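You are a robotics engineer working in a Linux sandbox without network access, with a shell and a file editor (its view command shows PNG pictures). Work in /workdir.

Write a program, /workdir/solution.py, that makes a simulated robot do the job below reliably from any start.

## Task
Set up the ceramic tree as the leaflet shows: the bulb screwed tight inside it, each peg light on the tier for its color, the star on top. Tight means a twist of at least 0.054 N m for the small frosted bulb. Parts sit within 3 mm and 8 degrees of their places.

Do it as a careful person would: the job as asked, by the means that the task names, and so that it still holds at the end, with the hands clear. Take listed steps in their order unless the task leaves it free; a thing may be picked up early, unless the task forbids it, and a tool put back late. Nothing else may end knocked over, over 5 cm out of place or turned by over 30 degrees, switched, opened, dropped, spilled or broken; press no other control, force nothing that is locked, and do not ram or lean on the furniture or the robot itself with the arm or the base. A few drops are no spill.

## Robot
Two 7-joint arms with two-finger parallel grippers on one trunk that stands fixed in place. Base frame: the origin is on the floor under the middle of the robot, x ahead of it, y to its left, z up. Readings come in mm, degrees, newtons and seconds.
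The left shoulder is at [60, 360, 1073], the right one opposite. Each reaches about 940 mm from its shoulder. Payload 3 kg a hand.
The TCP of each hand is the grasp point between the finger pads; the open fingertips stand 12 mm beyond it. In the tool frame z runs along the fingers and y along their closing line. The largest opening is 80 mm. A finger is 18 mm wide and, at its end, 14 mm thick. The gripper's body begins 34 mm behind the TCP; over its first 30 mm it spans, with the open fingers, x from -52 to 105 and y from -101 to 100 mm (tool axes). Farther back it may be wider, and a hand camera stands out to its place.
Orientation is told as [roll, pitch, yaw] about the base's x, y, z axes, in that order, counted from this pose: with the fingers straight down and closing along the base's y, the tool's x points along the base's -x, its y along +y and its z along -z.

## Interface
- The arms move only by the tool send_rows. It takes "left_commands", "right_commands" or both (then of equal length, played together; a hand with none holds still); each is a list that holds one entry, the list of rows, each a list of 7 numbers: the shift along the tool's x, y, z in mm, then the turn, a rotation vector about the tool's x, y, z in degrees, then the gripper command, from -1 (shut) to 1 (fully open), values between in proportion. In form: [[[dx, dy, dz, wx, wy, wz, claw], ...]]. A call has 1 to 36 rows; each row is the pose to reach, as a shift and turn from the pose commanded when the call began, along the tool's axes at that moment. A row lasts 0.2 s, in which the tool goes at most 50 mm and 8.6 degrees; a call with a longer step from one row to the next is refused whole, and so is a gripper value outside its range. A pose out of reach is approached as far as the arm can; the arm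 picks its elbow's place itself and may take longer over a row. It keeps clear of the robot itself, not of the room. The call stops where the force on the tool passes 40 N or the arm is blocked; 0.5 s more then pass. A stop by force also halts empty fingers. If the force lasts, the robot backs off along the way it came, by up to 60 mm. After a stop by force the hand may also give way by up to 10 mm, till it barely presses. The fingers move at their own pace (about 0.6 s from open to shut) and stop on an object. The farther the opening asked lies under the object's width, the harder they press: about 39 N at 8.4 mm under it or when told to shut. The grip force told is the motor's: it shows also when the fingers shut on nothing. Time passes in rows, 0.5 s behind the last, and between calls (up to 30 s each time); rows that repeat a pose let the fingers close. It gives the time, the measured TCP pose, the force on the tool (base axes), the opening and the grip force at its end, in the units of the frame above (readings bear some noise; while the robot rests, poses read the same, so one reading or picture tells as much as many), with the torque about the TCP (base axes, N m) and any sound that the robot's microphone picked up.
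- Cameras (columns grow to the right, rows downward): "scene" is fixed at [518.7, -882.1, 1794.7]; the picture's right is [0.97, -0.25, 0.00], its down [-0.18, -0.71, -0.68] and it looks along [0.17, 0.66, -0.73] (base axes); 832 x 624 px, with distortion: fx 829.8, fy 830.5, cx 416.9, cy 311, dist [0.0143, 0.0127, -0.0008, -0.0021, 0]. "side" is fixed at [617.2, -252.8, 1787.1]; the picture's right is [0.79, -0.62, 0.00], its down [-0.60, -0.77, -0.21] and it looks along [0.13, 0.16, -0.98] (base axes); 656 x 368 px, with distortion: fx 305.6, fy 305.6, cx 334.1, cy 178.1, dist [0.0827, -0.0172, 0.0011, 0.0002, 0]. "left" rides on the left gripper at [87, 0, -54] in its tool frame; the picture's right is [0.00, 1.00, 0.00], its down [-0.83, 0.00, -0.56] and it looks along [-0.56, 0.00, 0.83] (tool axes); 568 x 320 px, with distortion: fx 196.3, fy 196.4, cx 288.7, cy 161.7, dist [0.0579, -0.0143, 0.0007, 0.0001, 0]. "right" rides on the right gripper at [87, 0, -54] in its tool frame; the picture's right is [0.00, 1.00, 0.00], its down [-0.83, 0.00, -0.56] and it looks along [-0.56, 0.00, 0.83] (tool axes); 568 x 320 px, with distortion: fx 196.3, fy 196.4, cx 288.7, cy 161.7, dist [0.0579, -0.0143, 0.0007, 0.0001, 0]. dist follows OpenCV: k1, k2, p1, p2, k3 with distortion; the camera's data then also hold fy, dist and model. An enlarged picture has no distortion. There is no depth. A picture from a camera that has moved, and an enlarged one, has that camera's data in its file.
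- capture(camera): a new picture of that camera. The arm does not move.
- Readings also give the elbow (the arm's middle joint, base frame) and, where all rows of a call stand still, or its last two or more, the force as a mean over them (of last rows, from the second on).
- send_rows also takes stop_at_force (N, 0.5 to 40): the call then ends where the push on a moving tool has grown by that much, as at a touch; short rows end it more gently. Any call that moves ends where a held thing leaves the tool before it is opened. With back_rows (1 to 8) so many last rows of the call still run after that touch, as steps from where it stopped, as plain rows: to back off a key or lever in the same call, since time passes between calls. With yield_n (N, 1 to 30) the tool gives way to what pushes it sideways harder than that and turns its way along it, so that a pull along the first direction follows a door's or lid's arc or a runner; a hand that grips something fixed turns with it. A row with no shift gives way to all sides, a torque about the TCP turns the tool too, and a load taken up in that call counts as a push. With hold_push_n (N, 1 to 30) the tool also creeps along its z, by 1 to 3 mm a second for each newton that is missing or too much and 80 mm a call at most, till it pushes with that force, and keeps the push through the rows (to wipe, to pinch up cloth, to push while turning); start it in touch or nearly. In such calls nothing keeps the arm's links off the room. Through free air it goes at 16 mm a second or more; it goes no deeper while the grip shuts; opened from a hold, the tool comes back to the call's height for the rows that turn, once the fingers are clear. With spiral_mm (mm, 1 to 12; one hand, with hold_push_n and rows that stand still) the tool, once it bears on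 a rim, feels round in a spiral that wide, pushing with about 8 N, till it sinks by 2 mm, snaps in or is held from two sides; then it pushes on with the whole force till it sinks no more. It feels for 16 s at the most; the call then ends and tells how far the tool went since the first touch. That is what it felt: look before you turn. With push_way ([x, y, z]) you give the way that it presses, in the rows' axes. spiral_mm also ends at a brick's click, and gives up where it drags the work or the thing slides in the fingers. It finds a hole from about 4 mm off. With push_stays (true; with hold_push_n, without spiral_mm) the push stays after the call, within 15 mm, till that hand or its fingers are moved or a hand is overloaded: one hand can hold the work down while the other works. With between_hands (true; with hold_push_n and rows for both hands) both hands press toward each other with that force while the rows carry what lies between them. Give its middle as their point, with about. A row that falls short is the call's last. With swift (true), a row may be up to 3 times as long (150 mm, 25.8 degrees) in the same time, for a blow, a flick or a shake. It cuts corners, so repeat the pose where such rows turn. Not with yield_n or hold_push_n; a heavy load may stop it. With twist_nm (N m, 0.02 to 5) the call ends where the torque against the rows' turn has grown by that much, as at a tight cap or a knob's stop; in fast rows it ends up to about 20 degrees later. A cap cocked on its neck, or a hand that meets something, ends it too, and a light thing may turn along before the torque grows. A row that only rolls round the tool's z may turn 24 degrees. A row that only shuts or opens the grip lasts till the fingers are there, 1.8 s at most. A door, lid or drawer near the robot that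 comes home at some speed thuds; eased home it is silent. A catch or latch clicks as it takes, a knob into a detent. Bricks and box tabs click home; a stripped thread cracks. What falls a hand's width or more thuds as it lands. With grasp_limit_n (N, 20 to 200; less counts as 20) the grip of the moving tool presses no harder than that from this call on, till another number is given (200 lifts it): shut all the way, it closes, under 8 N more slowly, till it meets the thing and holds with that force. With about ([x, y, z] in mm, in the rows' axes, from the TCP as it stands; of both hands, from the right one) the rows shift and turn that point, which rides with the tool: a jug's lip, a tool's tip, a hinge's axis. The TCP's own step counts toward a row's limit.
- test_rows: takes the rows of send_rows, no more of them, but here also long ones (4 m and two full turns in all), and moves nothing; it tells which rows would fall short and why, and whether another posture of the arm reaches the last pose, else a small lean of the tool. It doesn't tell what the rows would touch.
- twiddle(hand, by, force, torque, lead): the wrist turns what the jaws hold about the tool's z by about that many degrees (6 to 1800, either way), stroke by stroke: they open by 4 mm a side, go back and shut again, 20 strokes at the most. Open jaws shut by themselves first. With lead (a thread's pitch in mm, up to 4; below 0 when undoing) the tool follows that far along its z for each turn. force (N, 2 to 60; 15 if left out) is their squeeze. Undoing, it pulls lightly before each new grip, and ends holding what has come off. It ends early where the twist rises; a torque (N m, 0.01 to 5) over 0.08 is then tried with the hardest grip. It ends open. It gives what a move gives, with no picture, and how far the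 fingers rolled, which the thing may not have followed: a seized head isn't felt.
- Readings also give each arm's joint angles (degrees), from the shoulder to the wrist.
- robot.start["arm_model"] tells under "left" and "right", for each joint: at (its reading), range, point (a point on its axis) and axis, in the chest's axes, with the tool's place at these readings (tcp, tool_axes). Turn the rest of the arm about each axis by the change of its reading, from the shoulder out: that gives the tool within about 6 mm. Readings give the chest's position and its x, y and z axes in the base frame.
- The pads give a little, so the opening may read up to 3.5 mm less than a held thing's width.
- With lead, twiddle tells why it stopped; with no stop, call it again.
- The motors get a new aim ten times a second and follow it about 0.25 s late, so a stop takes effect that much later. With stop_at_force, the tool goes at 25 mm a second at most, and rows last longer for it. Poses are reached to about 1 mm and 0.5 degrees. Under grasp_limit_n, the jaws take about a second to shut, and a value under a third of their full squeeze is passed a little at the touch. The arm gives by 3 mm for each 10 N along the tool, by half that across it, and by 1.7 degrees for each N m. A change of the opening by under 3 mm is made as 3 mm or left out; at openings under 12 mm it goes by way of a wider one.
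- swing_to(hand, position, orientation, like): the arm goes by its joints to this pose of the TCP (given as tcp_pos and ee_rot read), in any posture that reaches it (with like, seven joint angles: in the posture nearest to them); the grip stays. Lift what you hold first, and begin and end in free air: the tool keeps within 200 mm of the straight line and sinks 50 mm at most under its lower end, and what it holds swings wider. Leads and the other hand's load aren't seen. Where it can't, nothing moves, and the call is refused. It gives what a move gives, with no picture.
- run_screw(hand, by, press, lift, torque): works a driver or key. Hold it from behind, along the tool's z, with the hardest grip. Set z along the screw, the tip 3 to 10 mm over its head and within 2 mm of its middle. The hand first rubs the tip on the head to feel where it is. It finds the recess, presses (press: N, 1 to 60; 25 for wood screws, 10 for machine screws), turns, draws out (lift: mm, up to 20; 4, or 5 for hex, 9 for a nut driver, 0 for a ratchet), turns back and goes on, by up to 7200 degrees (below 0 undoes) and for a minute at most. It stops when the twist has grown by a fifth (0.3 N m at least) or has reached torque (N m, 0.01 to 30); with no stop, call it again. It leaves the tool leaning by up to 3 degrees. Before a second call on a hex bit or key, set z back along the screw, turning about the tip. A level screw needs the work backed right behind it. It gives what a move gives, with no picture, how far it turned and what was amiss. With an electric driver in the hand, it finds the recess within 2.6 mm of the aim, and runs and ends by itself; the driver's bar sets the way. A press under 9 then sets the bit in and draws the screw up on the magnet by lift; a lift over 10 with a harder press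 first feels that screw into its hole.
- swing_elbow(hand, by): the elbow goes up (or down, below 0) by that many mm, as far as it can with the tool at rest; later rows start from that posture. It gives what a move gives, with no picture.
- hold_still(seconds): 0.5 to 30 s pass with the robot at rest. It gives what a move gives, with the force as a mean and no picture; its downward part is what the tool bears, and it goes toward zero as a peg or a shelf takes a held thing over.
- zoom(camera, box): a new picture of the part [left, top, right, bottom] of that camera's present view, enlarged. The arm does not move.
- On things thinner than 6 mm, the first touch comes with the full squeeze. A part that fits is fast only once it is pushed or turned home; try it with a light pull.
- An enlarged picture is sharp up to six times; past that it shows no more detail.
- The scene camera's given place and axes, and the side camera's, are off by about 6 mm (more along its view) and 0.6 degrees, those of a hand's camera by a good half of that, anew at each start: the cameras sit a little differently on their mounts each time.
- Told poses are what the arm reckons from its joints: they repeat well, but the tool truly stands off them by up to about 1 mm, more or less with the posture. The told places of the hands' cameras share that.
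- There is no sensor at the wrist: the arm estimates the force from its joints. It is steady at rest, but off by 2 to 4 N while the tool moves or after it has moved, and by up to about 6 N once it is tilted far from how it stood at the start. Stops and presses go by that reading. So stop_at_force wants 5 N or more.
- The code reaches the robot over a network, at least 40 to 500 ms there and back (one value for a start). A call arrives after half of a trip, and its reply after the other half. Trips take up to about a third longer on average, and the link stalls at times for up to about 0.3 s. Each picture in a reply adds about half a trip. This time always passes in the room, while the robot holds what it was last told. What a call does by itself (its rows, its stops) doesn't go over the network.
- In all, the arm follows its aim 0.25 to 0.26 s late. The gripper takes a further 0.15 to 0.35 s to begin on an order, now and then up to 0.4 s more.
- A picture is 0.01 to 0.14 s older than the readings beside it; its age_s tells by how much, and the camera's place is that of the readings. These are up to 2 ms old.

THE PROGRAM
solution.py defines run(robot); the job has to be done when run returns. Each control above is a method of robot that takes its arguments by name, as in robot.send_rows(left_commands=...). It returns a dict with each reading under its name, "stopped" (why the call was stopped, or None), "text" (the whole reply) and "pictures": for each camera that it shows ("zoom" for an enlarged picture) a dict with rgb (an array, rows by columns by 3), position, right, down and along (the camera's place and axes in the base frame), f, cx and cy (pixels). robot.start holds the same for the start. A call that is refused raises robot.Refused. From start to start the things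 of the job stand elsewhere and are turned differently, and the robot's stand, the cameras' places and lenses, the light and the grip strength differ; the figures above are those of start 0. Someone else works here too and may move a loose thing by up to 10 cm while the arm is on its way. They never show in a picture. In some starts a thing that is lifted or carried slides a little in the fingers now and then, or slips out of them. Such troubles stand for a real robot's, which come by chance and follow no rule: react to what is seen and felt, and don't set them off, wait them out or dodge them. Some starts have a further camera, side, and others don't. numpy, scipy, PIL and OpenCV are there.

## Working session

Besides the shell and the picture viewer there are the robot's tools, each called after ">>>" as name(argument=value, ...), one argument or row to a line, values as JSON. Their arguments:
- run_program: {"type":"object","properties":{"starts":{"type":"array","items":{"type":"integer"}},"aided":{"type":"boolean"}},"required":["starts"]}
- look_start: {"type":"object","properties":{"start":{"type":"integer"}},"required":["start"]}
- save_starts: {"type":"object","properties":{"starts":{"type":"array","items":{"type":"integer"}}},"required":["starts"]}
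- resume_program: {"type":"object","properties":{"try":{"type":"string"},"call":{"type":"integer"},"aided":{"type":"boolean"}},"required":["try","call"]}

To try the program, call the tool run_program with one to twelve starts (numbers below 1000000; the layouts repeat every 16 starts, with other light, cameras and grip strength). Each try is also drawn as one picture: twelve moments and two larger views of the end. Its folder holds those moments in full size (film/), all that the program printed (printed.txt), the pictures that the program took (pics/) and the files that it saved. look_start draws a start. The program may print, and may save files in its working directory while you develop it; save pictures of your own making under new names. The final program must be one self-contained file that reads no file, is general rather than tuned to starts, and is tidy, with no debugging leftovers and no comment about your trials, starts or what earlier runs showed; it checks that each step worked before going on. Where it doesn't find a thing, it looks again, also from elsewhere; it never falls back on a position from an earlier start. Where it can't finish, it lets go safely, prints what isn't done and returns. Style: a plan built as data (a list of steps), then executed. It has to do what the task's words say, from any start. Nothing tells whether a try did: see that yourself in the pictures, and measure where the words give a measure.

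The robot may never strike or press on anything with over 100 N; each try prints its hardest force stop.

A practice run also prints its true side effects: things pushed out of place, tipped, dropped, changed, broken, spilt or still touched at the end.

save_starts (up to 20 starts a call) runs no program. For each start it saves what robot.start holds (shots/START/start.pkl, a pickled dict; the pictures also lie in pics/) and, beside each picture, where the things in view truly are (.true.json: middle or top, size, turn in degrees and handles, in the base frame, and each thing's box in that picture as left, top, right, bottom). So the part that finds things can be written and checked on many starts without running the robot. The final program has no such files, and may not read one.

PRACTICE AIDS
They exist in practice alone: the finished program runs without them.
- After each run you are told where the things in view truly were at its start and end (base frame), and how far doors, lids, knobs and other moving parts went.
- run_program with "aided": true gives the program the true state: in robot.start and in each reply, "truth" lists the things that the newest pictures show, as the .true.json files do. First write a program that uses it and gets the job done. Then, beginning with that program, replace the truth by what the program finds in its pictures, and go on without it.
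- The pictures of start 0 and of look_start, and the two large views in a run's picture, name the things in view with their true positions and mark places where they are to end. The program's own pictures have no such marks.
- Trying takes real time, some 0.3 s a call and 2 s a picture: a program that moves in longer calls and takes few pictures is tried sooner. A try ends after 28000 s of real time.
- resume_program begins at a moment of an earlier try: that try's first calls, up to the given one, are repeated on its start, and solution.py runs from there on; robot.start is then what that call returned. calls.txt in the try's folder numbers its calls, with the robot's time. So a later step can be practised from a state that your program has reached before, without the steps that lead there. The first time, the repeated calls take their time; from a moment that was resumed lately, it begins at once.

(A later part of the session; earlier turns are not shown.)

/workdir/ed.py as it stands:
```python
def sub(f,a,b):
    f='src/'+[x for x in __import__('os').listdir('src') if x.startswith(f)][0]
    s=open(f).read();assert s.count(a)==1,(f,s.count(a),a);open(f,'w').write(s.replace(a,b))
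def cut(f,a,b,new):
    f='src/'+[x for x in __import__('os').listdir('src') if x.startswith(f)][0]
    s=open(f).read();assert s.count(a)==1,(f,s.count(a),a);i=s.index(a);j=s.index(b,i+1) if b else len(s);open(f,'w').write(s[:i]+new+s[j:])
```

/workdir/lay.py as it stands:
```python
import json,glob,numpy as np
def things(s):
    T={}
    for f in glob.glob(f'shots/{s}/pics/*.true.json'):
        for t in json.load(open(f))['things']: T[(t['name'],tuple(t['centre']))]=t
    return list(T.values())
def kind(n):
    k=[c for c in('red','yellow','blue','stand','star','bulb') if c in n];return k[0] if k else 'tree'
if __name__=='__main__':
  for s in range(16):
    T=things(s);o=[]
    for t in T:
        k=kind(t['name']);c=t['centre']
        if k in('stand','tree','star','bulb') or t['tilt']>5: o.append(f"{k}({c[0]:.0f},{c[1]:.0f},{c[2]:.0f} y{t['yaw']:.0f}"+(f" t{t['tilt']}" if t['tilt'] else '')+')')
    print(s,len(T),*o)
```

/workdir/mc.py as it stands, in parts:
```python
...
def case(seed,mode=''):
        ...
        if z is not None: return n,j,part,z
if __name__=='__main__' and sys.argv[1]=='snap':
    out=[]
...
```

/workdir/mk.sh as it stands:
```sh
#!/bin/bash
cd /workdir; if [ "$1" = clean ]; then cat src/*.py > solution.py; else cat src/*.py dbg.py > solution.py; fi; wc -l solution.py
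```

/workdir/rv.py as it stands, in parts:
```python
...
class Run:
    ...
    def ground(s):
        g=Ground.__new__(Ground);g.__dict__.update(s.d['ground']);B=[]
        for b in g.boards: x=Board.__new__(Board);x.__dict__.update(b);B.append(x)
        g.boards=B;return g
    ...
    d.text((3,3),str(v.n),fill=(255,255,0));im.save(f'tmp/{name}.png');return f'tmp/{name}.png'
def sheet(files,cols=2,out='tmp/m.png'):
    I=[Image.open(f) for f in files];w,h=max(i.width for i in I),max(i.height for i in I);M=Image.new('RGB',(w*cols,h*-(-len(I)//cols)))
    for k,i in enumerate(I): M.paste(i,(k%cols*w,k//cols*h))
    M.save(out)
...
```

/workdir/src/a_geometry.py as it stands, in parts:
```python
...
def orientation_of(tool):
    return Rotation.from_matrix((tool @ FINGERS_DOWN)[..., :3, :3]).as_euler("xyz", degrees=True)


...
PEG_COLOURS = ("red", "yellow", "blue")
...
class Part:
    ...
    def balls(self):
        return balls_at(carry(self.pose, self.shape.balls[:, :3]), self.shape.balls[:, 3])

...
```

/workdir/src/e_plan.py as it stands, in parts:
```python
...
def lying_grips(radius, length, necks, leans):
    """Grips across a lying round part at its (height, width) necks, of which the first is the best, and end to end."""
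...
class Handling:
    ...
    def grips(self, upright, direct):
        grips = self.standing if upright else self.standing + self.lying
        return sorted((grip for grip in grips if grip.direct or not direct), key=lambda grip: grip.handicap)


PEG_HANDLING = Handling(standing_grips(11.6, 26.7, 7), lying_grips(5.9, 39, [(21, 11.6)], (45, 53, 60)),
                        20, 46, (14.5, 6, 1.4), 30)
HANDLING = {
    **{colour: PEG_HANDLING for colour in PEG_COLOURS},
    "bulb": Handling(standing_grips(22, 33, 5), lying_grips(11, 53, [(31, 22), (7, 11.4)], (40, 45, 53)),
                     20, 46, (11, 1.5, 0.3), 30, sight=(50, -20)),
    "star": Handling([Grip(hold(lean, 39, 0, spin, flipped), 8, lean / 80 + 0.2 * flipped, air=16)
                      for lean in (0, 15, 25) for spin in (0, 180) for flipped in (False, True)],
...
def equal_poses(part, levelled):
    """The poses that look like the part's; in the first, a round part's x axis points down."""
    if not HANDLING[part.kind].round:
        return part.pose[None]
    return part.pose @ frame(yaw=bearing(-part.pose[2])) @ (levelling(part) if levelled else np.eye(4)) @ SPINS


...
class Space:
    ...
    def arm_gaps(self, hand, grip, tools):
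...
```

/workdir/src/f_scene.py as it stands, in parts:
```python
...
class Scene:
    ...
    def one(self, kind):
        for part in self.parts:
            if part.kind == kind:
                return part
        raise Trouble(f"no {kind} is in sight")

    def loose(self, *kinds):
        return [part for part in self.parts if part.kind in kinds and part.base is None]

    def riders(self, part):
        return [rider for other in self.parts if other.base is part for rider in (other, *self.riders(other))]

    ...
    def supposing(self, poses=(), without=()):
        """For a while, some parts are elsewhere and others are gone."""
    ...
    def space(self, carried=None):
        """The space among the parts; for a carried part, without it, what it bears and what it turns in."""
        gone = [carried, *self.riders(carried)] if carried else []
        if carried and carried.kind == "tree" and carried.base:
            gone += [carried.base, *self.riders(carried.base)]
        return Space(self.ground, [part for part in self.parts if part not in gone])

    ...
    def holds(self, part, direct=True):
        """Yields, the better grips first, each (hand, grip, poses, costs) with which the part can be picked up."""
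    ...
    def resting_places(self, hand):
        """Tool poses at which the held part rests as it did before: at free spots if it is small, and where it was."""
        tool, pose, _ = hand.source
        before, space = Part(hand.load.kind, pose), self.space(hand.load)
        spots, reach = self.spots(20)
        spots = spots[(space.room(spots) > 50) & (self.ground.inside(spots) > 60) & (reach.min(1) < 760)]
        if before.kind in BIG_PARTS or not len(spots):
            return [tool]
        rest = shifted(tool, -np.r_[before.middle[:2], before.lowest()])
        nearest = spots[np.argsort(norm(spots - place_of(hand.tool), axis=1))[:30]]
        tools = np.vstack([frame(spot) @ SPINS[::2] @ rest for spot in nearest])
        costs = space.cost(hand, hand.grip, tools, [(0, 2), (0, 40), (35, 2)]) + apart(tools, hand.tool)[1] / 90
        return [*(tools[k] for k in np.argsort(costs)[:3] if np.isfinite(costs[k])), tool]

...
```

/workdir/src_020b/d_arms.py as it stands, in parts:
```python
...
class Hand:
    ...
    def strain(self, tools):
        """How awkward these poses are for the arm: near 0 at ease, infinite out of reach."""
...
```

```bash
cd /workdir; cat > mc6.py <<'E'
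import sys
src=open('mc.py').read();exec(src[:src.index("if __name__=='__main__' and")])
ims=[]
for seed in map(int,sys.argv[1].split(',')):
    n,j,part,z=case(seed,'near' if seed>=1000 else '');s=j.scene;c=part.middle;K=2.2
    im=np.full((440,440,3),255,np.uint8);px=lambda p:(int(220-(p[1]-c[1])*K),int(220-(p[0]-c[0])*K))
    B=[(b,(150,200,230) if b[2]<s.ground.height+10 else (80,140,190)) for b in s.ground.balls()]
    for p in s.parts:
        if p.kind=='tree': continue
        B+=[(b,(255,0,255) if p is part else {'red':(0,0,200),'blue':(200,0,0),'yellow':(0,200,220)}.get(p.kind,(150,150,150))) for b in p.balls()]
    for b,col in sorted(B,key=lambda x:x[0][2]+x[0][3]): cv2.circle(im,px(b),int(b[3]*K),col,-1)
    cv2.putText(im,str(seed),(5,20),0,.7,(0,0,0),2);ims.append(im)
    with s.supposing(without=[p for p in s.loose(*PEG_COLOURS) if p is not part]+[s.one('tree'),*s.riders(s.one('tree'))]):
        sp=s.space(part);R=[]
        for g in HANDLING[part.kind].grips(False,False):
            T=equal_poses(part,not g.direct)[:1]@g.approach
            for h in j.hands:
                if np.isfinite(h.strain(T))[0] and T[0,2,2]<-.45: R.append((round(float(sp.arm_gaps(h,g,T)[0]),1),h.name,g.width,g.skew,orientation_of(T[0]).round()))
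        print(seed,*sorted(R,key=lambda r:-r[0])[:4],sep='\n  ')
cv2.imwrite('tmp/m.png',np.hstack(ims))
E
OMP_NUM_THREADS=1 python3 mc6.py 27,28,41,54
```

```text
27
  (-1.7, 'right', 11.6, 60, array([  0.,  20., -85.]))
  (-1.7, 'right', 11.6, 60, array([ -0., -20.,  95.]))
  (-1.9, 'right', 11.6, 60, array([  0.,  40., -85.]))
  (-2.5, 'right', 11.6, 60, array([  0.,   0., -85.]))
28
  (-1.5, 'right', 11.6, -60, array([  0., -20.,  78.]))
  (-1.5, 'left', 11.6, -60, array([  -0.,   20., -102.]))
  (-3.0, 'right', 11.6, -60, array([ 0.,  0., 78.]))
  (-4.1, 'right', 39, 0.0, array([ -0.,  20., -72.]))
41
  (-1.3, 'left', 11.6, 60, array([-0.,  0., 66.]))
  (-1.3, 'right', 11.6, 60, array([-0.,  0., 66.]))
  (-1.5, 'right', 11.6, 45, array([-0., -0., 81.]))
  (-3.0, 'left', 11.6, 60, array([   0.,   20., -114.]))
54
  (-4.5, 'right', 11.6, 30, array([   0.,   40., -179.]))
  (-5.2, 'right', 11.6, 0, array([   0.,   40., -149.]))
  (-5.2, 'right', 11.6, 15, array([   0.,   40., -164.]))
  (-5.2, 'right', 11.6, 45, array([  0.,  40., 166.]))
```

View /workdir/tmp/m.png

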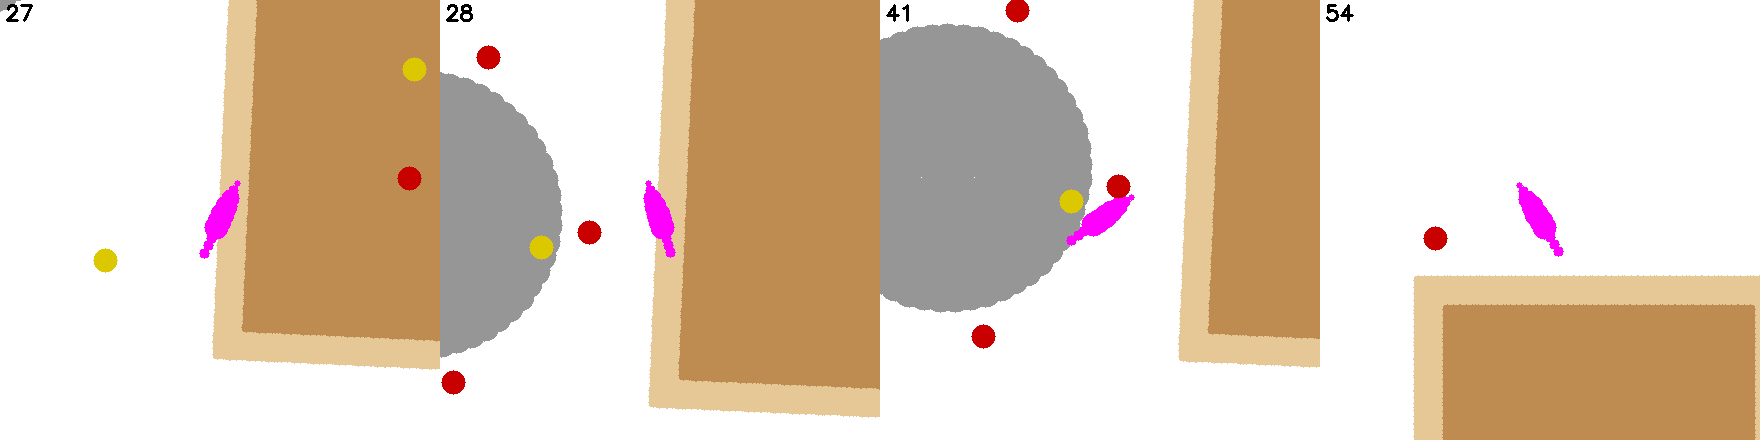

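```bash
cd /workdir; cat > /tmp/x.py <<'E'
from ed import *
sub('e','lying_grips(5.9, 39, [(21, 11.6)], (45, 53, 60))','lying_grips(5.9, 39, [(21, 11.6), (13, 11.6), (29, 11.6)], (45, 53, 60))')
sub('f','''        spots, reach = self.spots(20)
        good = (reach.min(1) < 790)''','''        if not any(self.holds(part, direct=False)):
            return []
        spots, reach = self.spots(20)
        good = (reach.min(1) < 790)''')
E
PYTHONPATH=. python3 /tmp/x.py; export OMP_NUM_THREADS=1; (timeout 560 python3 mc.py run 54,41 0 > tmp/mca.txt 2>&1 &) ; timeout 560 python3 mc.py run 27,28 0 > tmp/mcb.txt 2>&1; sleep 45; tail -n 5 tmp/mca.txt tmp/mcb.txt
```

```text
==> tmp/mca.txt <==
54 FAIL L5 red [881. -94.] z 0 head 31 tilt 87 off r219 b-74 - 14s Lred>1.2 Lred>0.4 Ltree>0.9 Rred>0.3 !the_red_part_can't_be_picked_up !the_red_part_can't_be_picked_up
41 OK   L10 yellow [697.  11.] z 0 head -54 tilt 0 off r73 b-109 T 18s Lyell>0.4 Ltree~0.0 Ryell~7.1 Ltree>0.0 Ltree>0.1 Ryell>2.4

==> tmp/mcb.txt <==
27 OK   L0 blue [ 699. -118.] z 9.0 head -25 tilt 90 off r200 b-140 - 5s Rblue~8.1 Lstan~0.8 Lbulb~2.9 Lbulb>1.5 Rred~5.0 Ltree>0.0
28 OK   L10 yellow [718. -30.] z 9.0 head 18 tilt 0 off r110 b-91 T 30s Lyell>0.4 Ltree~0.0 Ryell~8.6 Ltree>0.0 Ltree>0.1 Ryell>2.5
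```

```bash
cd /workdir; export OMP_NUM_THREADS=1; (python3 mock.py 0,1,2,3,4,5,6,7 > tmp/mca.txt 2>&1 &) ; python3 mock.py 8,9,10,11,12,13,14,15 > tmp/mcb.txt 2>&1; sleep 10; cut -c1-100 tmp/mca.txt tmp/mcb.txt | grep -v "set up"; ./mk.sh
```

```text
0 OK site [669.9  50.  750.9] t6 calls 317 rows 3046 Rblue~0.2 Lstan~0.8 Lbulb~2.9 Lbulb>1.5 Rred~5.
1 OK site [640.  20. 752.] t5 calls 274 rows 2597 Lred~0.3 Rblue~0.6 Rstan~0.2 Lbulb>2.6 Ltree>0.0 R
2 OK site [750.1  90.  750.3] t6 calls 290 rows 2730 Ryell~2.2 Lstan~1.0 Rbulb~2.8 Rbulb>2.3 Ltree>0
3 OK site [700.1 110.  751.5] t6 calls 279 rows 2635 Ryell~0.1 Lstan~0.3 Rbulb~5.5 Rbulb>1.8 Ltree>0
4 OK site [669.9  20.  750.4] t6 calls 292 rows 2868 Rstan~0.9 Lbulb~2.9 Lbulb>1.9 Rred~4.5 Ltree>0.
5 OK site [769.9 110.  751.5] t6 calls 307 rows 2904 Rred~5.1 Rred~2.0 Lstan~0.2 Lbulb~4.9 Rbulb>1.6
6 OK site [740.   30.  749.5] t6 calls 289 rows 2627 Rblue~0.1 Lstan~0.6 Lbulb~2.8 Lbulb>1.5 Ltree>0
7 OK site [729.9  80.  750.4] t4 calls 266 rows 2405 Lbulb~2.1 Lstan~0.4 Lbulb>1.4 Ltree>0.0 Rred>0.
8 OK site [710.    0.  748.6] t6 calls 285 rows 2579 Lred~0.3 Rblue~0.0 Rstan~0.9 Rbulb~4.5 Rbulb>2.
9 OK site [629.8 -10.  749.1] t9 calls 303 rows 2892 Ryell~0.2 Rblue~0.1 Rstan~0.6 Lbulb~1.9 Lbulb>1
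10 OK site [720.1  80.  749. ] t6 calls 297 rows 2723 Ryell~0.4 Rblue~0.3 Lstan~0.2 Lbulb~2.4 Lbulb>
11 OK site [770.   90.  751.4] t6 calls 275 rows 2482 Lbulb~2.1 Lstan~0.5 Rbulb>2.3 Ltree>0.4 Rred>1
12 OK site [770.   80.  750.5] t4 calls 263 rows 2432 Lstan~0.2 Lbulb>2.2 Ltree>0.5 Rred>0.7 Lred>0.
13 OK site [770.1  80.  750.4] t6 calls 285 rows 2561 Ryell~0.1 Lstan~0.4 Lbulb~3.1 Rbulb>1.8 Ltree>
14 OK site [739.8  60.  749.7] t6 calls 317 rows 3018 Rred~0.2 Lred~0.1 Lyell~0.1 Rred~3.1 Lyell~0.4
15 OK site [730.1  40.  751.3] t12 calls 334 rows 3037 Lred~0.4 Ryell~0.0 Rred~4.1 Lstan~1.0 Lbulb~6
2299 solution.py
```

>>> run_program(
  starts=[2000,2001,2002,2003,2004,2005,2006,2007,2008,2009,2010,2011],
  aided=true,
)

```text
start 2000: the program ran to its end; ended at 1206 s after 597 calls; force stops 1, the hardest at 40 N; side effects: none; picture: runs/021_start2000/film.png
truly, at the start (base frame, mm): white tree stand middle [854.0, 13.0, 774.0], turned 37.0 degrees; green ceramic tree middle [774.0, 255.0, 857.0], turned -95.0 degrees; red peg light middle [592.0, -281.0, 769.0], turned 43.0 degrees; red peg light middle [748.0, -351.0, 769.0], turned -145.0 degrees; red peg light middle [851.0, -75.0, 756.0], turned -147.0 degrees; red peg light middle [719.0, -204.0, 780.0], turned 178.0 degrees; red peg light middle [840.0, -322.0, 769.0], turned 21.0 degrees; yellow peg light middle [587.0, -190.0, 769.0], turned 150.0 degrees; yellow peg light middle [769.0, -206.0, 780.0], turned 178.0 degrees; yellow peg light middle [681.0, -65.0, 769.0], turned -172.0 degrees; yellow peg light middle [717.0, -254.0, 780.0], turned 178.0 degrees; blue peg light middle [661.0, -21.0, 769.0], turned 113.0 degrees; blue peg light middle [573.0, -105.0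, 756.0], turned -122.0 degrees; blue peg light middle [767.0, -256.0, 780.0], turned 178.0 degrees; gold tree star middle [622.0, 222.0, 791.0], turned -95.0 degrees; small frosted bulb middle [637.0, 363.0, 770.0], turned 170.0 degrees
truly, at the end (base frame, mm): white tree stand middle [669.0, 52.0, 774.0], turned -55.0 degrees; green ceramic tree middle [670.0, 52.0, 882.0], turned 125.0 degrees; red peg light middle [732.0, 5.0, 830.0], turned -97.0 degrees; red peg light middle [646.0, 126.0, 830.0], turned 113.0 degrees; red peg light middle [644.0, -22.0, 830.0], turned 54.0 degrees; red peg light middle [592.0, 52.0, 830.0], turned 70.0 degrees; red peg light middle [733.0, 96.0, 830.0], turned -153.0 degrees; yellow peg light middle [679.0, 108.0, 876.0], turned 110.0 degrees; yellow peg light middle [660.0, -6.0, 876.0], turned 148.0 degrees; yellow peg light middle [612.0, 61.0, 876.0], turned 132.0 degrees; yellow peg light middle [726.0, 42.0, 876.0], turned -102.0 degrees; blue peg light middle [701.0, 74.0, 920.0], turned 178.0 degrees; blue peg light middle [634.0, 67.0, 920.0], turned -170.0 degrees; blue peg light middle [673.0, 12.0, 920.0], turned -117.0 degrees; gold tree star middle [669.0, 51.0, 999.0], turned -55.0 degrees; small frosted bulb middle [669.0, 52.0, 811.0], turned -119.0 degrees
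Could not look closely at the parts that lie: the bulb part is not where it was.
Could not set the tree on the stand: the right arm was held up.
The tree is set up.

start 2001: the program ran to its end; ended at 973 s after 502 calls; force stops 0; side effects: none; picture: runs/021_start2001/film.png
truly, at the start (base frame, mm): white tree stand middle [822.0, -43.0, 774.0], turned -84.0 degrees; green ceramic tree middle [735.0, 166.0, 857.0], turned 4.0 degrees; red peg light middle [617.0, -314.0, 769.0], turned -92.0 degrees; red peg light middle [649.0, -37.0, 769.0], turned -86.0 degrees; red peg light middle [571.0, -127.0, 769.0], turned 128.0 degrees; red peg light middle [725.0, -220.0, 780.0], turned 180.0 degrees; red peg light middle [741.0, -367.0, 769.0], turned -122.0 degrees; yellow peg light middle [617.0, -218.0, 769.0], turned -130.0 degrees; yellow peg light middle [775.0, -220.0, 780.0], turned 180.0 degrees; yellow peg light middle [836.0, -315.0, 769.0], turned 54.0 degrees; yellow peg light middle [725.0, -270.0, 780.0], turned -180.0 degrees; blue peg light middle [644.0, -8.0, 769.0], turned 164.0 degrees; blue peg light middle [658.0, -91.0, 769.0], turned 94.0 degrees; blue peg light middle [775.0, -270.0, 780.0], turned -180.0 degrees; gold tree star middle [601.0, 177.0, 791.0], turned -92.0 degrees; small frosted bulb middle [612.0, 344.0, 762.0], turned 52.0 degrees
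truly, at the end (base frame, mm): white tree stand middle [637.0, 18.0, 774.0], turned -106.0 degrees; green ceramic tree middle [636.0, 20.0, 882.0], turned -166.0 degrees; red peg light middle [703.0, 59.0, 830.0], turned 45.0 degrees; red peg light middle [606.0, -54.0, 830.0], turned -123.0 degrees; red peg light middle [618.0, 94.0, 830.0], turned -25.0 degrees; red peg light middle [558.0, 24.0, 830.0], turned 70.0 degrees; red peg light middle [695.0, -32.0, 830.0], turned 2.0 degrees; yellow peg light middle [666.0, 68.0, 876.0], turned 70.0 degrees; yellow peg light middle [606.0, -31.0, 876.0], turned 148.0 degrees; yellow peg light middle [685.0, -12.0, 876.0], turned 112.0 degrees; yellow peg light middle [587.0, 49.0, 876.0], turned 103.0 degrees; blue peg light middle [674.0, 8.0, 920.0], turned 177.0 degrees; blue peg light middle [608.0, -8.0, 920.0], turned 62.0 degrees; blue peg light middle [627.0, 56.0, 920.0], turned 133.0 degrees; gold tree star middle [636.0, 18.0, 999.0], turned -166.0 degrees; small frosted bulb middle [637.0, 18.0, 811.0], turned -170.0 degrees
Could not set the yellow pegs into their tier: the yellow part slipped out of the fingers.
Could not set the star on top: the star part is not in its seat.
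The tree is set up.

start 2002: the program ran to its end; ended at 1523 s after 667 calls; force stops 0; side effects: none; picture: runs/021_start2002/film.png
truly, at the start (base frame, mm): white tree stand middle [873.0, 47.0, 774.0], turned -17.0 degrees; green ceramic tree middle [745.0, 285.0, 857.0], turned -78.0 degrees; red peg light middle [836.0, -261.0, 769.0], turned 83.0 degrees; red peg light middle [764.0, -17.0, 769.0], turned -102.0 degrees; red peg light middle [577.0, -229.0, 769.0], turned 66.0 degrees; red peg light middle [746.0, -169.0, 780.0], turned -179.0 degrees; red peg light middle [616.0, 2.0, 769.0], turned -13.0 degrees; yellow peg light middle [616.0, -153.0, 769.0], turned 53.0 degrees; yellow peg light middle [796.0, -168.0, 780.0], turned -179.0 degrees; yellow peg light middle [663.0, -55.0, 756.0], turned 6.0 degrees; yellow peg light middle [747.0, -219.0, 780.0], turned -179.0 degrees; blue peg light middle [598.0, -82.0, 769.0], turned 178.0 degrees; blue peg light middle [600.0, 117.0, 769.0], turned -108.0 degrees; blue peg light middle [797.0, -218.0, 780.0], turned -179.0 degrees; gold tree star middle [627.0, 238.0, 791.0], turned -84.0 degrees; small frosted bulb middle [569.0, 187.0, 761.0], turned -118.0 degrees
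truly, at the end (base frame, mm): white tree stand middle [705.0, 69.0, 774.0], turned -83.0 degrees; green ceramic tree middle [703.0, 70.0, 882.0], turned -112.0 degrees; red peg light middle [746.0, 3.0, 830.0], turned 124.0 degrees; red peg light middle [654.0, 10.0, 830.0], turned -126.0 degrees; red peg light middle [780.0, 88.0, 830.0], turned -139.0 degrees; red peg light middle [710.0, 147.0, 830.0], turned 146.0 degrees; red peg light middle [632.0, 99.0, 830.0], turned -80.0 degrees; yellow peg light middle [727.0, 16.0, 876.0], turned -107.0 degrees; yellow peg light middle [758.0, 92.0, 876.0], turned 13.0 degrees; yellow peg light middle [651.0, 47.0, 876.0], turned -138.0 degrees; yellow peg light middle [682.0, 123.0, 876.0], turned 25.0 degrees; blue peg light middle [669.0, 84.0, 920.0], turned 81.0 degrees; blue peg light middle [735.0, 93.0, 920.0], turned 169.0 degrees; blue peg light middle [710.0, 30.0, 920.0], turned -158.0 degrees; gold tree star middle [704.0, 69.0, 999.0], turned -112.0 degrees; small frosted bulb middle [705.0, 69.0, 811.0], turned -176.0 degrees
Could not set the red pegs into their tier: the red part slipped out of the fingers.
Could not set the red pegs into their tier: the red part is not in its seat.
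The tree is set up.

start 2003: the program ran to its end; ended at 962 s after 467 calls; force stops 0; side effects: none; picture: runs/021_start2003/film.png
truly, at the start (base frame, mm): white tree stand middle [848.0, 74.0, 774.0], turned -133.0 degrees; green ceramic tree middle [782.0, 289.0, 857.0], turned -102.0 degrees; red peg light middle [647.0, -208.0, 769.0], turned 59.0 degrees; red peg light middle [819.0, -268.0, 769.0], turned 103.0 degrees; red peg light middle [656.0, 4.0, 769.0], turned -15.0 degrees; red peg light middle [725.0, -120.0, 780.0], turned 180.0 degrees; red peg light middle [645.0, -256.0, 769.0], turned -9.0 degrees; yellow peg light middle [719.0, 99.0, 769.0], turned 109.0 degrees; yellow peg light middle [775.0, -120.0, 780.0], turned 180.0 degrees; yellow peg light middle [562.0, 82.0, 769.0], turned 164.0 degrees; yellow peg light middle [725.0, -170.0, 780.0], turned 180.0 degrees; blue peg light middle [577.0, -110.0, 769.0], turned 147.0 degrees; blue peg light middle [603.0, 21.0, 769.0], turned -71.0 degrees; blue peg light middle [775.0, -170.0, 780.0], turned 180.0 degrees; gold tree star middle [619.0, 281.0, 791.0], turned -89.0 degrees; small frosted bulb middle [616.0, 197.0, 761.0], turned -66.0 degrees
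truly, at the end (base frame, mm): white tree stand middle [704.0, 117.0, 774.0], turned 169.0 degrees; green ceramic tree middle [704.0, 118.0, 882.0], turned 109.0 degrees; red peg light middle [701.0, 196.0, 830.0], turned -104.0 degrees; red peg light middle [659.0, 54.0, 830.0], turned 68.0 degrees; red peg light middle [628.0, 140.0, 830.0], turned -105.0 degrees; red peg light middle [777.0, 144.0, 830.0], turned 80.0 degrees; red peg light middle [751.0, 56.0, 830.0], turned 179.0 degrees; yellow peg light middle [728.0, 170.0, 876.0], turned 84.0 degrees; yellow peg light middle [678.0, 66.0, 876.0], turned 124.0 degrees; yellow peg light middle [651.0, 143.0, 876.0], turned 124.0 degrees; yellow peg light middle [755.0, 93.0, 876.0], turned 50.0 degrees; blue peg light middle [740.0, 131.0, 920.0], turned 107.0 degrees; blue peg light middle [673.0, 143.0, 920.0], turned -112.0 degrees; blue peg light middle [696.0, 80.0, 920.0], turned -160.0 degrees; gold tree star middle [703.0, 118.0, 999.0], turned -71.0 degrees; small frosted bulb middle [704.0, 117.0, 811.0], turned -145.0 degrees
The tree is set up.

start 2004: the program ran to its end; ended at 1010 s after 460 calls; force stops 0; side effects: none; picture: runs/021_start2004/film.png
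truly, at the start (base frame, mm): white tree stand middle [859.0, -18.0, 774.0], turned 38.0 degrees; green ceramic tree middle [750.0, 214.0, 857.0], turned -96.0 degrees; red peg light middle [559.0, 12.0, 769.0], turned -152.0 degrees; red peg light middle [809.0, -326.0, 769.0], turned -18.0 degrees; red peg light middle [927.0, -136.0, 769.0], turned -62.0 degrees; red peg light middle [725.0, -220.0, 780.0], turned 180.0 degrees; red peg light middle [754.0, -368.0, 769.0], turned 53.0 degrees; yellow peg light middle [740.0, -64.0, 769.0], turned -132.0 degrees; yellow peg light middle [775.0, -220.0, 780.0], turned 180.0 degrees; yellow peg light middle [783.0, -365.0, 769.0], turned 122.0 degrees; yellow peg light middle [725.0, -270.0, 780.0], turned -180.0 degrees; blue peg light middle [621.0, -225.0, 769.0], turned -63.0 degrees; blue peg light middle [599.0, -266.0, 769.0], turned 178.0 degrees; blue peg light middle [775.0, -270.0, 780.0], turned -180.0 degrees; gold tree star middle [597.0, 183.0, 791.0], turned -96.0 degrees; small frosted bulb middle [559.0, 317.0, 761.0], turned -135.0 degrees
truly, at the end (base frame, mm): white tree stand middle [670.0, 19.0, 774.0], turned 64.0 degrees; green ceramic tree middle [668.0, 20.0, 882.0], turned -85.0 degrees; red peg light middle [592.0, 13.0, 830.0], turned -117.0 degrees; red peg light middle [652.0, -56.0, 830.0], turned 1.0 degrees; red peg light middle [728.0, 71.0, 830.0], turned 24.0 degrees; red peg light middle [736.0, -20.0, 830.0], turned -120.0 degrees; red peg light middle [639.0, 92.0, 830.0], turned -59.0 degrees; yellow peg light middle [706.0, 64.0, 876.0], turned -7.0 degrees; yellow peg light middle [714.0, -17.0, 876.0], turned -24.0 degrees; yellow peg light middle [632.0,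 -24.0, 876.0], turned 67.0 degrees; yellow peg light middle [625.0, 57.0, 876.0], turned 36.0 degrees; blue peg light middle [686.0, 55.0, 920.0], turned -134.0 degrees; blue peg light middle [631.0, 16.0, 920.0], turned 109.0 degrees; blue peg light middle [692.0, -12.0, 920.0], turned -145.0 degrees; gold tree star middle [669.0, 20.0, 999.0], turned -86.0 degrees; small frosted bulb middle [670.0, 19.0, 811.0], turned -172.0 degrees
The tree is set up.

start 2005: the program ran to its end; ended at 1061 s after 480 calls; force stops 0; side effects: none; picture: runs/021_start2005/film.png
truly, at the start (base frame, mm): white tree stand middle [820.0, 117.0, 774.0], turned 165.0 degrees; green ceramic tree middle [781.0, 361.0, 857.0], turned 3.0 degrees; red peg light middle [872.0, -47.0, 769.0], turned -28.0 degrees; red peg light middle [886.0, -77.0, 769.0], turned 19.0 degrees; red peg light middle [614.0, -217.0, 769.0], turned 109.0 degrees; red peg light middle [725.0, -120.0, 780.0], turned 180.0 degrees; red peg light middle [623.0, 143.0, 769.0], turned 80.0 degrees; yellow peg light middle [667.0, 69.0, 769.0], turned -135.0 degrees; yellow peg light middle [775.0, -120.0, 780.0], turned 180.0 degrees; yellow peg light middle [580.0, -113.0, 769.0], turned -132.0 degrees; yellow peg light middle [725.0, -170.0, 780.0], turned -180.0 degrees; blue peg light middle [692.0, -223.0, 769.0], turned -127.0 degrees; blue peg light middle [620.0, 76.0, 769.0], turned 33.0 degrees; blue peg light middle [775.0, -170.0, 780.0], turned -180.0 degrees; gold tree star middle [668.0, 319.0, 791.0], turned -86.0 degrees; small frosted bulb middle [769.0, 240.0, 761.0], turned 45.0 degrees
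truly, at the end (base frame, mm): white tree stand middle [772.0, 125.0, 774.0], turned 143.0 degrees; green ceramic tree middle [773.0, 126.0, 882.0], turned 171.0 degrees; red peg light middle [718.0, 69.0, 830.0], turned 74.0 degrees; red peg light middle [703.0, 160.0, 830.0], turned -22.0 degrees; red peg light middle [808.0, 56.0, 830.0], turned -89.0 degrees; red peg light middle [785.0, 202.0, 830.0], turned -8.0 degrees; red peg light middle [850.0, 137.0, 830.0], turned -121.0 degrees; yellow peg light middle [738.0, 171.0, 876.0], turned 172.0 degrees; yellow peg light middle [726.0, 91.0, 876.0], turned 140.0 degrees; yellow peg light middle [807.0, 78.0, 876.0], turned -95.0 degrees; yellow peg light middle [820.0, 159.0, 876.0], turned 97.0 degrees; blue peg light middle [779.0, 163.0, 920.0], turned -164.0 degrees; blue peg light middle [736.0, 111.0, 920.0], turned 41.0 degrees; blue peg light middle [803.0, 101.0, 920.0], turned -99.0 degrees; gold tree star middle [773.0, 125.0, 999.0], turned -10.0 degrees; small frosted bulb middle [772.0, 125.0, 811.0], turned -113.0 degrees
The tree is set up.

start 2006: the program ran to its end; ended at 982 s after 503 calls; force stops 0; side effects: none; picture: runs/021_start2006/film.png
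truly, at the start (base frame, mm): white tree stand middle [849.0, 17.0, 774.0], turned -70.0 degrees; green ceramic tree middle [778.0, 242.0, 857.0], turned -87.0 degrees; red peg light middle [632.0, -313.0, 769.0], turned -105.0 degrees; red peg light middle [759.0, -93.0, 769.0], turned 140.0 degrees; red peg light middle [624.0, -212.0, 769.0], turned -135.0 degrees; red peg light middle [725.0, -220.0, 780.0], turned 180.0 degrees; red peg light middle [630.0, 76.0, 769.0], turned 151.0 degrees; yellow peg light middle [623.0, -91.0, 769.0], turned 144.0 degrees; yellow peg light middle [775.0, -220.0, 780.0], turned 180.0 degrees; yellow peg light middle [710.0, -76.0, 769.0], turned 58.0 degrees; yellow peg light middle [725.0, -270.0, 780.0], turned 180.0 degrees; blue peg light middle [735.0, 93.0, 769.0], turned -127.0 degrees; blue peg light middle [819.0, -324.0, 769.0], turned -49.0 degrees; blue peg light middle [775.0, -270.0, 780.0], turned 180.0 degrees; gold tree star middle [631.0, 190.0, 791.0], turned -87.0 degrees; small frosted bulb middle [571.0, 323.0, 761.0], turned -174.0 degrees
truly, at the end (base frame, mm): white tree stand middle [745.0, 37.0, 774.0], turned -157.0 degrees; green ceramic tree middle [745.0, 38.0, 882.0], turned -127.0 degrees; red peg light middle [824.0, 36.0, 830.0], turned -31.0 degrees; red peg light middle [682.0, -7.0, 830.0], turned 70.0 degrees; red peg light middle [769.0, -38.0, 830.0], turned 2.0 degrees; red peg light middle [684.0, 84.0, 830.0], turned 173.0 degrees; red peg light middle [772.0, 111.0, 830.0], turned 116.0 degrees; yellow peg light middle [689.0, 30.0, 876.0], turned 167.0 degrees; yellow peg light middle [803.0, 45.0, 876.0], turned -111.0 degrees; yellow peg light middle [754.0, -20.0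, 876.0], turned 126.0 degrees; yellow peg light middle [738.0, 95.0, 876.0], turned 23.0 degrees; blue peg light middle [782.0, 52.0, 920.0], turned 91.0 degrees; blue peg light middle [741.0, -1.0, 920.0], turned -26.0 degrees; blue peg light middle [715.0, 61.0, 920.0], turned 38.0 degrees; gold tree star middle [746.0, 37.0, 999.0], turned -126.0 degrees; small frosted bulb middle [745.0, 37.0, 811.0], turned 147.0 degrees
Could not set the yellow pegs into their tier: the tree part is not where it was.
The tree is set up.

start 2007: the program ran to its end; ended at 1074 s after 467 calls; force stops 0; side effects: none; picture: runs/021_start2007/film.png
truly, at the start (base frame, mm): white tree stand middle [862.0, 96.0, 774.0], turned -39.0 degrees; green ceramic tree middle [782.0, 361.0, 857.0], turned -46.0 degrees; red peg light middle [590.0, 137.0, 769.0], turned -94.0 degrees; red peg light middle [627.0, -213.0, 769.0], turned -98.0 degrees; red peg light middle [679.0, -16.0, 769.0], turned 18.0 degrees; red peg light middle [725.0, -120.0, 780.0], turned 180.0 degrees; red peg light middle [793.0, -253.0, 769.0], turned -158.0 degrees; yellow peg light middle [618.0, -159.0, 769.0], turned 0.0 degrees; yellow peg light middle [775.0, -120.0, 780.0], turned 180.0 degrees; yellow peg light middle [632.0, 145.0, 769.0], turned 14.0 degrees; yellow peg light middle [725.0, -170.0, 780.0], turned 180.0 degrees; blue peg light middle [584.0, -203.0, 769.0], turned 71.0 degrees; blue peg light middle [562.0, 107.0, 769.0], turned 24.0 degrees; blue peg light middle [775.0, -170.0, 780.0], turned 180.0 degrees; gold tree star middle [627.0, 320.0, 791.0], turned -99.0 degrees; small frosted bulb middle [707.0, 73.0, 761.0], turned 98.0 degrees
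truly, at the end (base frame, mm): white tree stand middle [734.0, 87.0, 774.0], turned -131.0 degrees; green ceramic tree middle [734.0, 87.0, 882.0], turned -130.0 degrees; red peg light middle [675.0, 136.0, 830.0], turned -148.0 degrees; red peg light middle [813.0, 81.0, 830.0], turned 123.0 degrees; red peg light middle [668.0, 45.0, 830.0], turned -25.0 degrees; red peg light middle [764.0, 158.0, 830.0], turned 127.0 degrees; red peg light middle [753.0, 10.0, 830.0], turned -144.0 degrees; yellow peg light middle [792.0, 91.0, 876.0], turned -130.0 degrees; yellow peg light middle [740.0, 29.0, 876.0], turned -175.0 degrees; yellow peg light middle [730.0, 144.0, 876.0], turned 5.0 degrees; yellow peg light middle [677.0, 82.0, 876.0], turned 141.0 degrees; blue peg light middle [771.0, 99.0, 920.0], turned 16.0 degrees; blue peg light middle [705.0, 112.0, 920.0], turned -30.0 degrees; blue peg light middle [728.0, 48.0, 920.0], turned -161.0 degrees; gold tree star middle [734.0, 86.0, 999.0], turned -130.0 degrees; small frosted bulb middle [734.0, 87.0, 811.0], turned 55.0 degrees
The tree is set up.

start 2008: the program ran to its end; ended at 948 s after 478 calls; force stops 0; side effects: none; picture: runs/021_start2008/film.png
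truly, at the start (base frame, mm): white tree stand middle [856.0, -1.0, 774.0], turned 4.0 degrees; green ceramic tree middle [775.0, 211.0, 857.0], turned -96.0 degrees; red peg light middle [614.0, -68.0, 769.0], turned 115.0 degrees; red peg light middle [768.0, -98.0, 769.0], turned 8.0 degrees; red peg light middle [640.0, -153.0, 769.0], turned -114.0 degrees; red peg light middle [730.0, -214.0, 780.0], turned -180.0 degrees; red peg light middle [726.0, -72.0, 769.0], turned 53.0 degrees; yellow peg light middle [580.0, -290.0, 769.0], turned -95.0 degrees; yellow peg light middle [780.0, -213.0, 780.0], turned -180.0 degrees; yellow peg light middle [647.0, -306.0, 769.0], turned -95.0 degrees; yellow peg light middle [730.0, -264.0, 780.0], turned -180.0 degrees; blue peg light middle [552.0, -117.0, 769.0], turned 53.0 degrees; blue peg light middle [651.0, 22.0, 769.0], turned -177.0 degrees; blue peg light middle [780.0, -263.0, 780.0], turned -180.0 degrees; gold tree star middle [622.0, 181.0, 791.0], turned -96.0 degrees; small frosted bulb middle [649.0, 127.0, 770.0], turned 15.0 degrees
truly, at the end (base frame, mm): white tree stand middle [711.0, 1.0, 774.0], turned 25.0 degrees; green ceramic tree middle [712.0, 2.0, 882.0], turned 145.0 degrees; red peg light middle [756.0, 65.0, 830.0], turned -38.0 degrees; red peg light middle [638.0, -25.0, 830.0], turned -78.0 degrees; red peg light middle [786.0, -22.0, 830.0], turned 63.0 degrees; red peg light middle [713.0, -77.0, 830.0], turned 167.0 degrees; red peg light middle [665.0, 63.0, 830.0], turned 13.0 degrees; yellow peg light middle [768.0, 11.0, 876.0], turned -174.0 degrees; yellow peg light middle [655.0, -9.0, 876.0], turned 169.0 degrees; yellow peg light middle [702.0, 58.0, 876.0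], turned 125.0 degrees; yellow peg light middle [721.0, -56.0, 876.0], turned 161.0 degrees; blue peg light middle [673.0, 4.0, 920.0], turned -41.0 degrees; blue peg light middle [734.0, 33.0, 920.0], turned 132.0 degrees; blue peg light middle [728.0, -34.0, 920.0], turned -153.0 degrees; gold tree star middle [712.0, 1.0, 999.0], turned -36.0 degrees; small frosted bulb middle [711.0, 1.0, 811.0], turned -175.0 degrees
The tree is set up.

start 2009: the program ran to its end; ended at 1118 s after 600 calls; force stops 0; side effects: none; picture: runs/021_start2009/film.png
truly, at the start (base frame, mm): white tree stand middle [865.0, -87.0, 774.0], turned -93.0 degrees; green ceramic tree middle [781.0, 161.0, 857.0], turned 84.0 degrees; red peg light middle [746.0, -202.0, 769.0], turned -140.0 degrees; red peg light middle [758.0, -204.0, 756.0], turned -13.0 degrees; red peg light middle [623.0, -375.0, 769.0], turned 60.0 degrees; red peg light middle [725.0, -320.0, 780.0], turned 180.0 degrees; red peg light middle [610.0, -201.0, 769.0], turned 60.0 degrees; yellow peg light middle [682.0, -54.0, 769.0], turned 110.0 degrees; yellow peg light middle [775.0, -320.0, 780.0], turned 180.0 degrees; yellow peg light middle [644.0, -118.0, 769.0], turned -42.0 degrees; yellow peg light middle [725.0, -370.0, 780.0], turned 180.0 degrees; blue peg light middle [760.0, -20.0, 769.0], turned 69.0 degrees; blue peg light middle [558.0, -156.0, 769.0], turned -35.0 degrees; blue peg light middle [775.0, -370.0, 780.0], turned 180.0 degrees; gold tree star middle [664.0, 131.0, 791.0], turned -97.0 degrees; small frosted bulb middle [685.0, 346.0, 761.0], turned -108.0 degrees
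truly, at the end (base frame, mm): white tree stand middle [635.0, -6.0, 774.0], turned -88.0 degrees; green ceramic tree middle [634.0, -6.0, 882.0], turned -88.0 degrees; red peg light middle [696.0, 42.0, 830.0], turned 34.0 degrees; red peg light middle [614.0, -81.0, 830.0], turned -71.0 degrees; red peg light middle [700.0, -49.0, 830.0], turned -79.0 degrees; red peg light middle [557.0, -9.0, 830.0], turned 67.0 degrees; red peg light middle [608.0, 67.0, 830.0], turned -85.0 degrees; yellow peg light middle [592.0, 34.0, 876.0], turned 82.0 degrees; yellow peg light middle [675.0, 37.0, 876.0], turned 77.0 degrees; yellow peg light middle [595.0, -49.0, 876.0], turned -85.0 degrees; yellow peg light middle [677.0, -45.0, 876.0], turned -134.0 degrees; blue peg light middle [653.0, 29.0, 920.0], turned 86.0 degrees; blue peg light middle [655.0, -39.0, 920.0], turned -18.0 degrees; blue peg light middle [596.0, -7.0, 920.0], turned 36.0 degrees; gold tree star middle [635.0, -6.0, 999.0], turned -88.0 degrees; small frosted bulb middle [635.0, -6.0, 811.0], turned 140.0 degrees
Could not set the red pegs into their tier: the right arm was held up.
Could not set the blue pegs into their tier: the blue part slipped out of the fingers.
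Could not set the blue pegs into their tier: the blue part slipped out of the fingers.
The tree is set up.

start 2010: the program ran to its end; ended at 889 s after 437 calls; force stops 0; side effects: none; picture: runs/021_start2010/film.png
truly, at the start (base frame, mm): white tree stand middle [842.0, 88.0, 774.0], turned -177.0 degrees; green ceramic tree middle [758.0, 373.0, 857.0], turned -69.0 degrees; red peg light middle [619.0, 33.0, 769.0], turned 11.0 degrees; red peg light middle [584.0, -206.0, 769.0], turned -72.0 degrees; red peg light middle [607.0, -1.0, 769.0], turned 115.0 degrees; red peg light middle [715.0, -113.0, 780.0], turned 178.0 degrees; red peg light middle [565.0, 141.0, 769.0], turned 4.0 degrees; yellow peg light middle [622.0, -243.0, 769.0], turned 26.0 degrees; yellow peg light middle [765.0, -115.0, 780.0], turned 178.0 degrees; yellow peg light middle [679.0, 93.0, 769.0], turned -157.0 degrees; yellow peg light middle [713.0, -163.0, 780.0], turned 178.0 degrees; blue peg light middle [713.0, 35.0, 769.0], turned -58.0 degrees; blue peg light middle [565.0, 27.0, 769.0], turned 67.0 degrees; blue peg light middle [763.0, -165.0, 780.0], turned 178.0 degrees; gold tree star middle [680.0, 259.0, 791.0], turned -68.0 degrees; small frosted bulb middle [590.0, 360.0, 762.0], turned -164.0 degrees
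truly, at the end (base frame, mm): white tree stand middle [710.0, 91.0, 774.0], turned 143.0 degrees; green ceramic tree middle [709.0, 91.0, 882.0], turned -97.0 degrees; red peg light middle [678.0, 20.0, 830.0], turned 15.0 degrees; red peg light middle [768.0, 37.0, 830.0], turned -85.0 degrees; red peg light middle [633.0, 100.0, 830.0], turned 47.0 degrees; red peg light middle [779.0, 128.0, 830.0], turned 102.0 degrees; red peg light middle [696.0, 167.0, 830.0], turned 15.0 degrees; yellow peg light middle [747.0, 45.0, 876.0], turned 49.0 degrees; yellow peg light middle [675.0, 136.0, 876.0], turned -174.0 degrees; yellow peg light middle [665.0, 55.0, 876.0], turned -149.0 degrees; yellow peg light middle [756.0, 126.0, 876.0], turned 110.0 degrees; blue peg light middle [734.0, 122.0, 920.0], turned -50.0 degrees; blue peg light middle [672.0, 95.0, 920.0], turned 45.0 degrees; blue peg light middle [726.0, 55.0, 920.0], turned -155.0 degrees; gold tree star middle [711.0, 91.0, 999.0], turned -97.0 degrees; small frosted bulb middle [710.0, 91.0, 811.0], turned 3.0 degrees
The tree is set up.

start 2011: the program ran to its end; ended at 937 s after 452 calls; force stops 0; side effects: none; picture: runs/021_start2011/film.png
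truly, at the start (base frame, mm): white tree stand middle [858.0, 59.0, 774.0], turned -91.0 degrees; green ceramic tree middle [772.0, 293.0, 857.0], turned -84.0 degrees; red peg light middle [734.0, -13.0, 769.0], turned 104.0 degrees; red peg light middle [627.0, -258.0, 769.0], turned -110.0 degrees; red peg light middle [679.0, -61.0, 769.0], turned 155.0 degrees; red peg light middle [725.0, -170.0, 780.0], turned 180.0 degrees; red peg light middle [570.0, 55.0, 769.0], turned -96.0 degrees; yellow peg light middle [822.0, -287.0, 769.0], turned -120.0 degrees; yellow peg light middle [775.0, -170.0, 780.0], turned 180.0 degrees; yellow peg light middle [718.0, -67.0, 769.0], turned -4.0 degrees; yellow peg light middle [725.0, -220.0, 780.0], turned -180.0 degrees; blue peg light middle [763.0, -37.0, 769.0], turned 38.0 degrees; blue peg light middle [804.0, -57.0, 769.0], turned 129.0 degrees; blue peg light middle [775.0, -220.0, 780.0], turned -180.0 degrees; gold tree star middle [628.0, 234.0, 791.0], turned -84.0 degrees; small frosted bulb middle [703.0, 97.0, 761.0], turned -50.0 degrees
truly, at the end (base frame, mm): white tree stand middle [760.0, 90.0, 774.0], turned -137.0 degrees; green ceramic tree middle [759.0, 90.0, 882.0], turned -107.0 degrees; red peg light middle [715.0, 26.0, 830.0], turned 69.0 degrees; red peg light middle [834.0, 115.0, 830.0], turned -18.0 degrees; red peg light middle [686.0, 113.0, 830.0], turned 166.0 degrees; red peg light middle [807.0, 27.0, 830.0], turned -99.0 degrees; red peg light middle [759.0, 168.0, 830.0], turned -96.0 degrees; yellow peg light middle [733.0, 141.0, 876.0], turned 109.0 degrees; yellow peg light middle [811.0, 117.0, 876.0], turned -89.0 degrees; yellow peg light middle [787.0, 39.0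, 876.0], turned 84.0 degrees; yellow peg light middle [709.0, 63.0, 876.0], turned -123.0 degrees; blue peg light middle [789.0, 116.0, 920.0], turned -147.0 degrees; blue peg light middle [723.0, 102.0, 920.0], turned 36.0 degrees; blue peg light middle [768.0, 52.0, 920.0], turned 178.0 degrees; gold tree star middle [760.0, 90.0, 999.0], turned -108.0 degrees; small frosted bulb middle [760.0, 90.0, 811.0], turned 144.0 degrees
The tree is set up.
```

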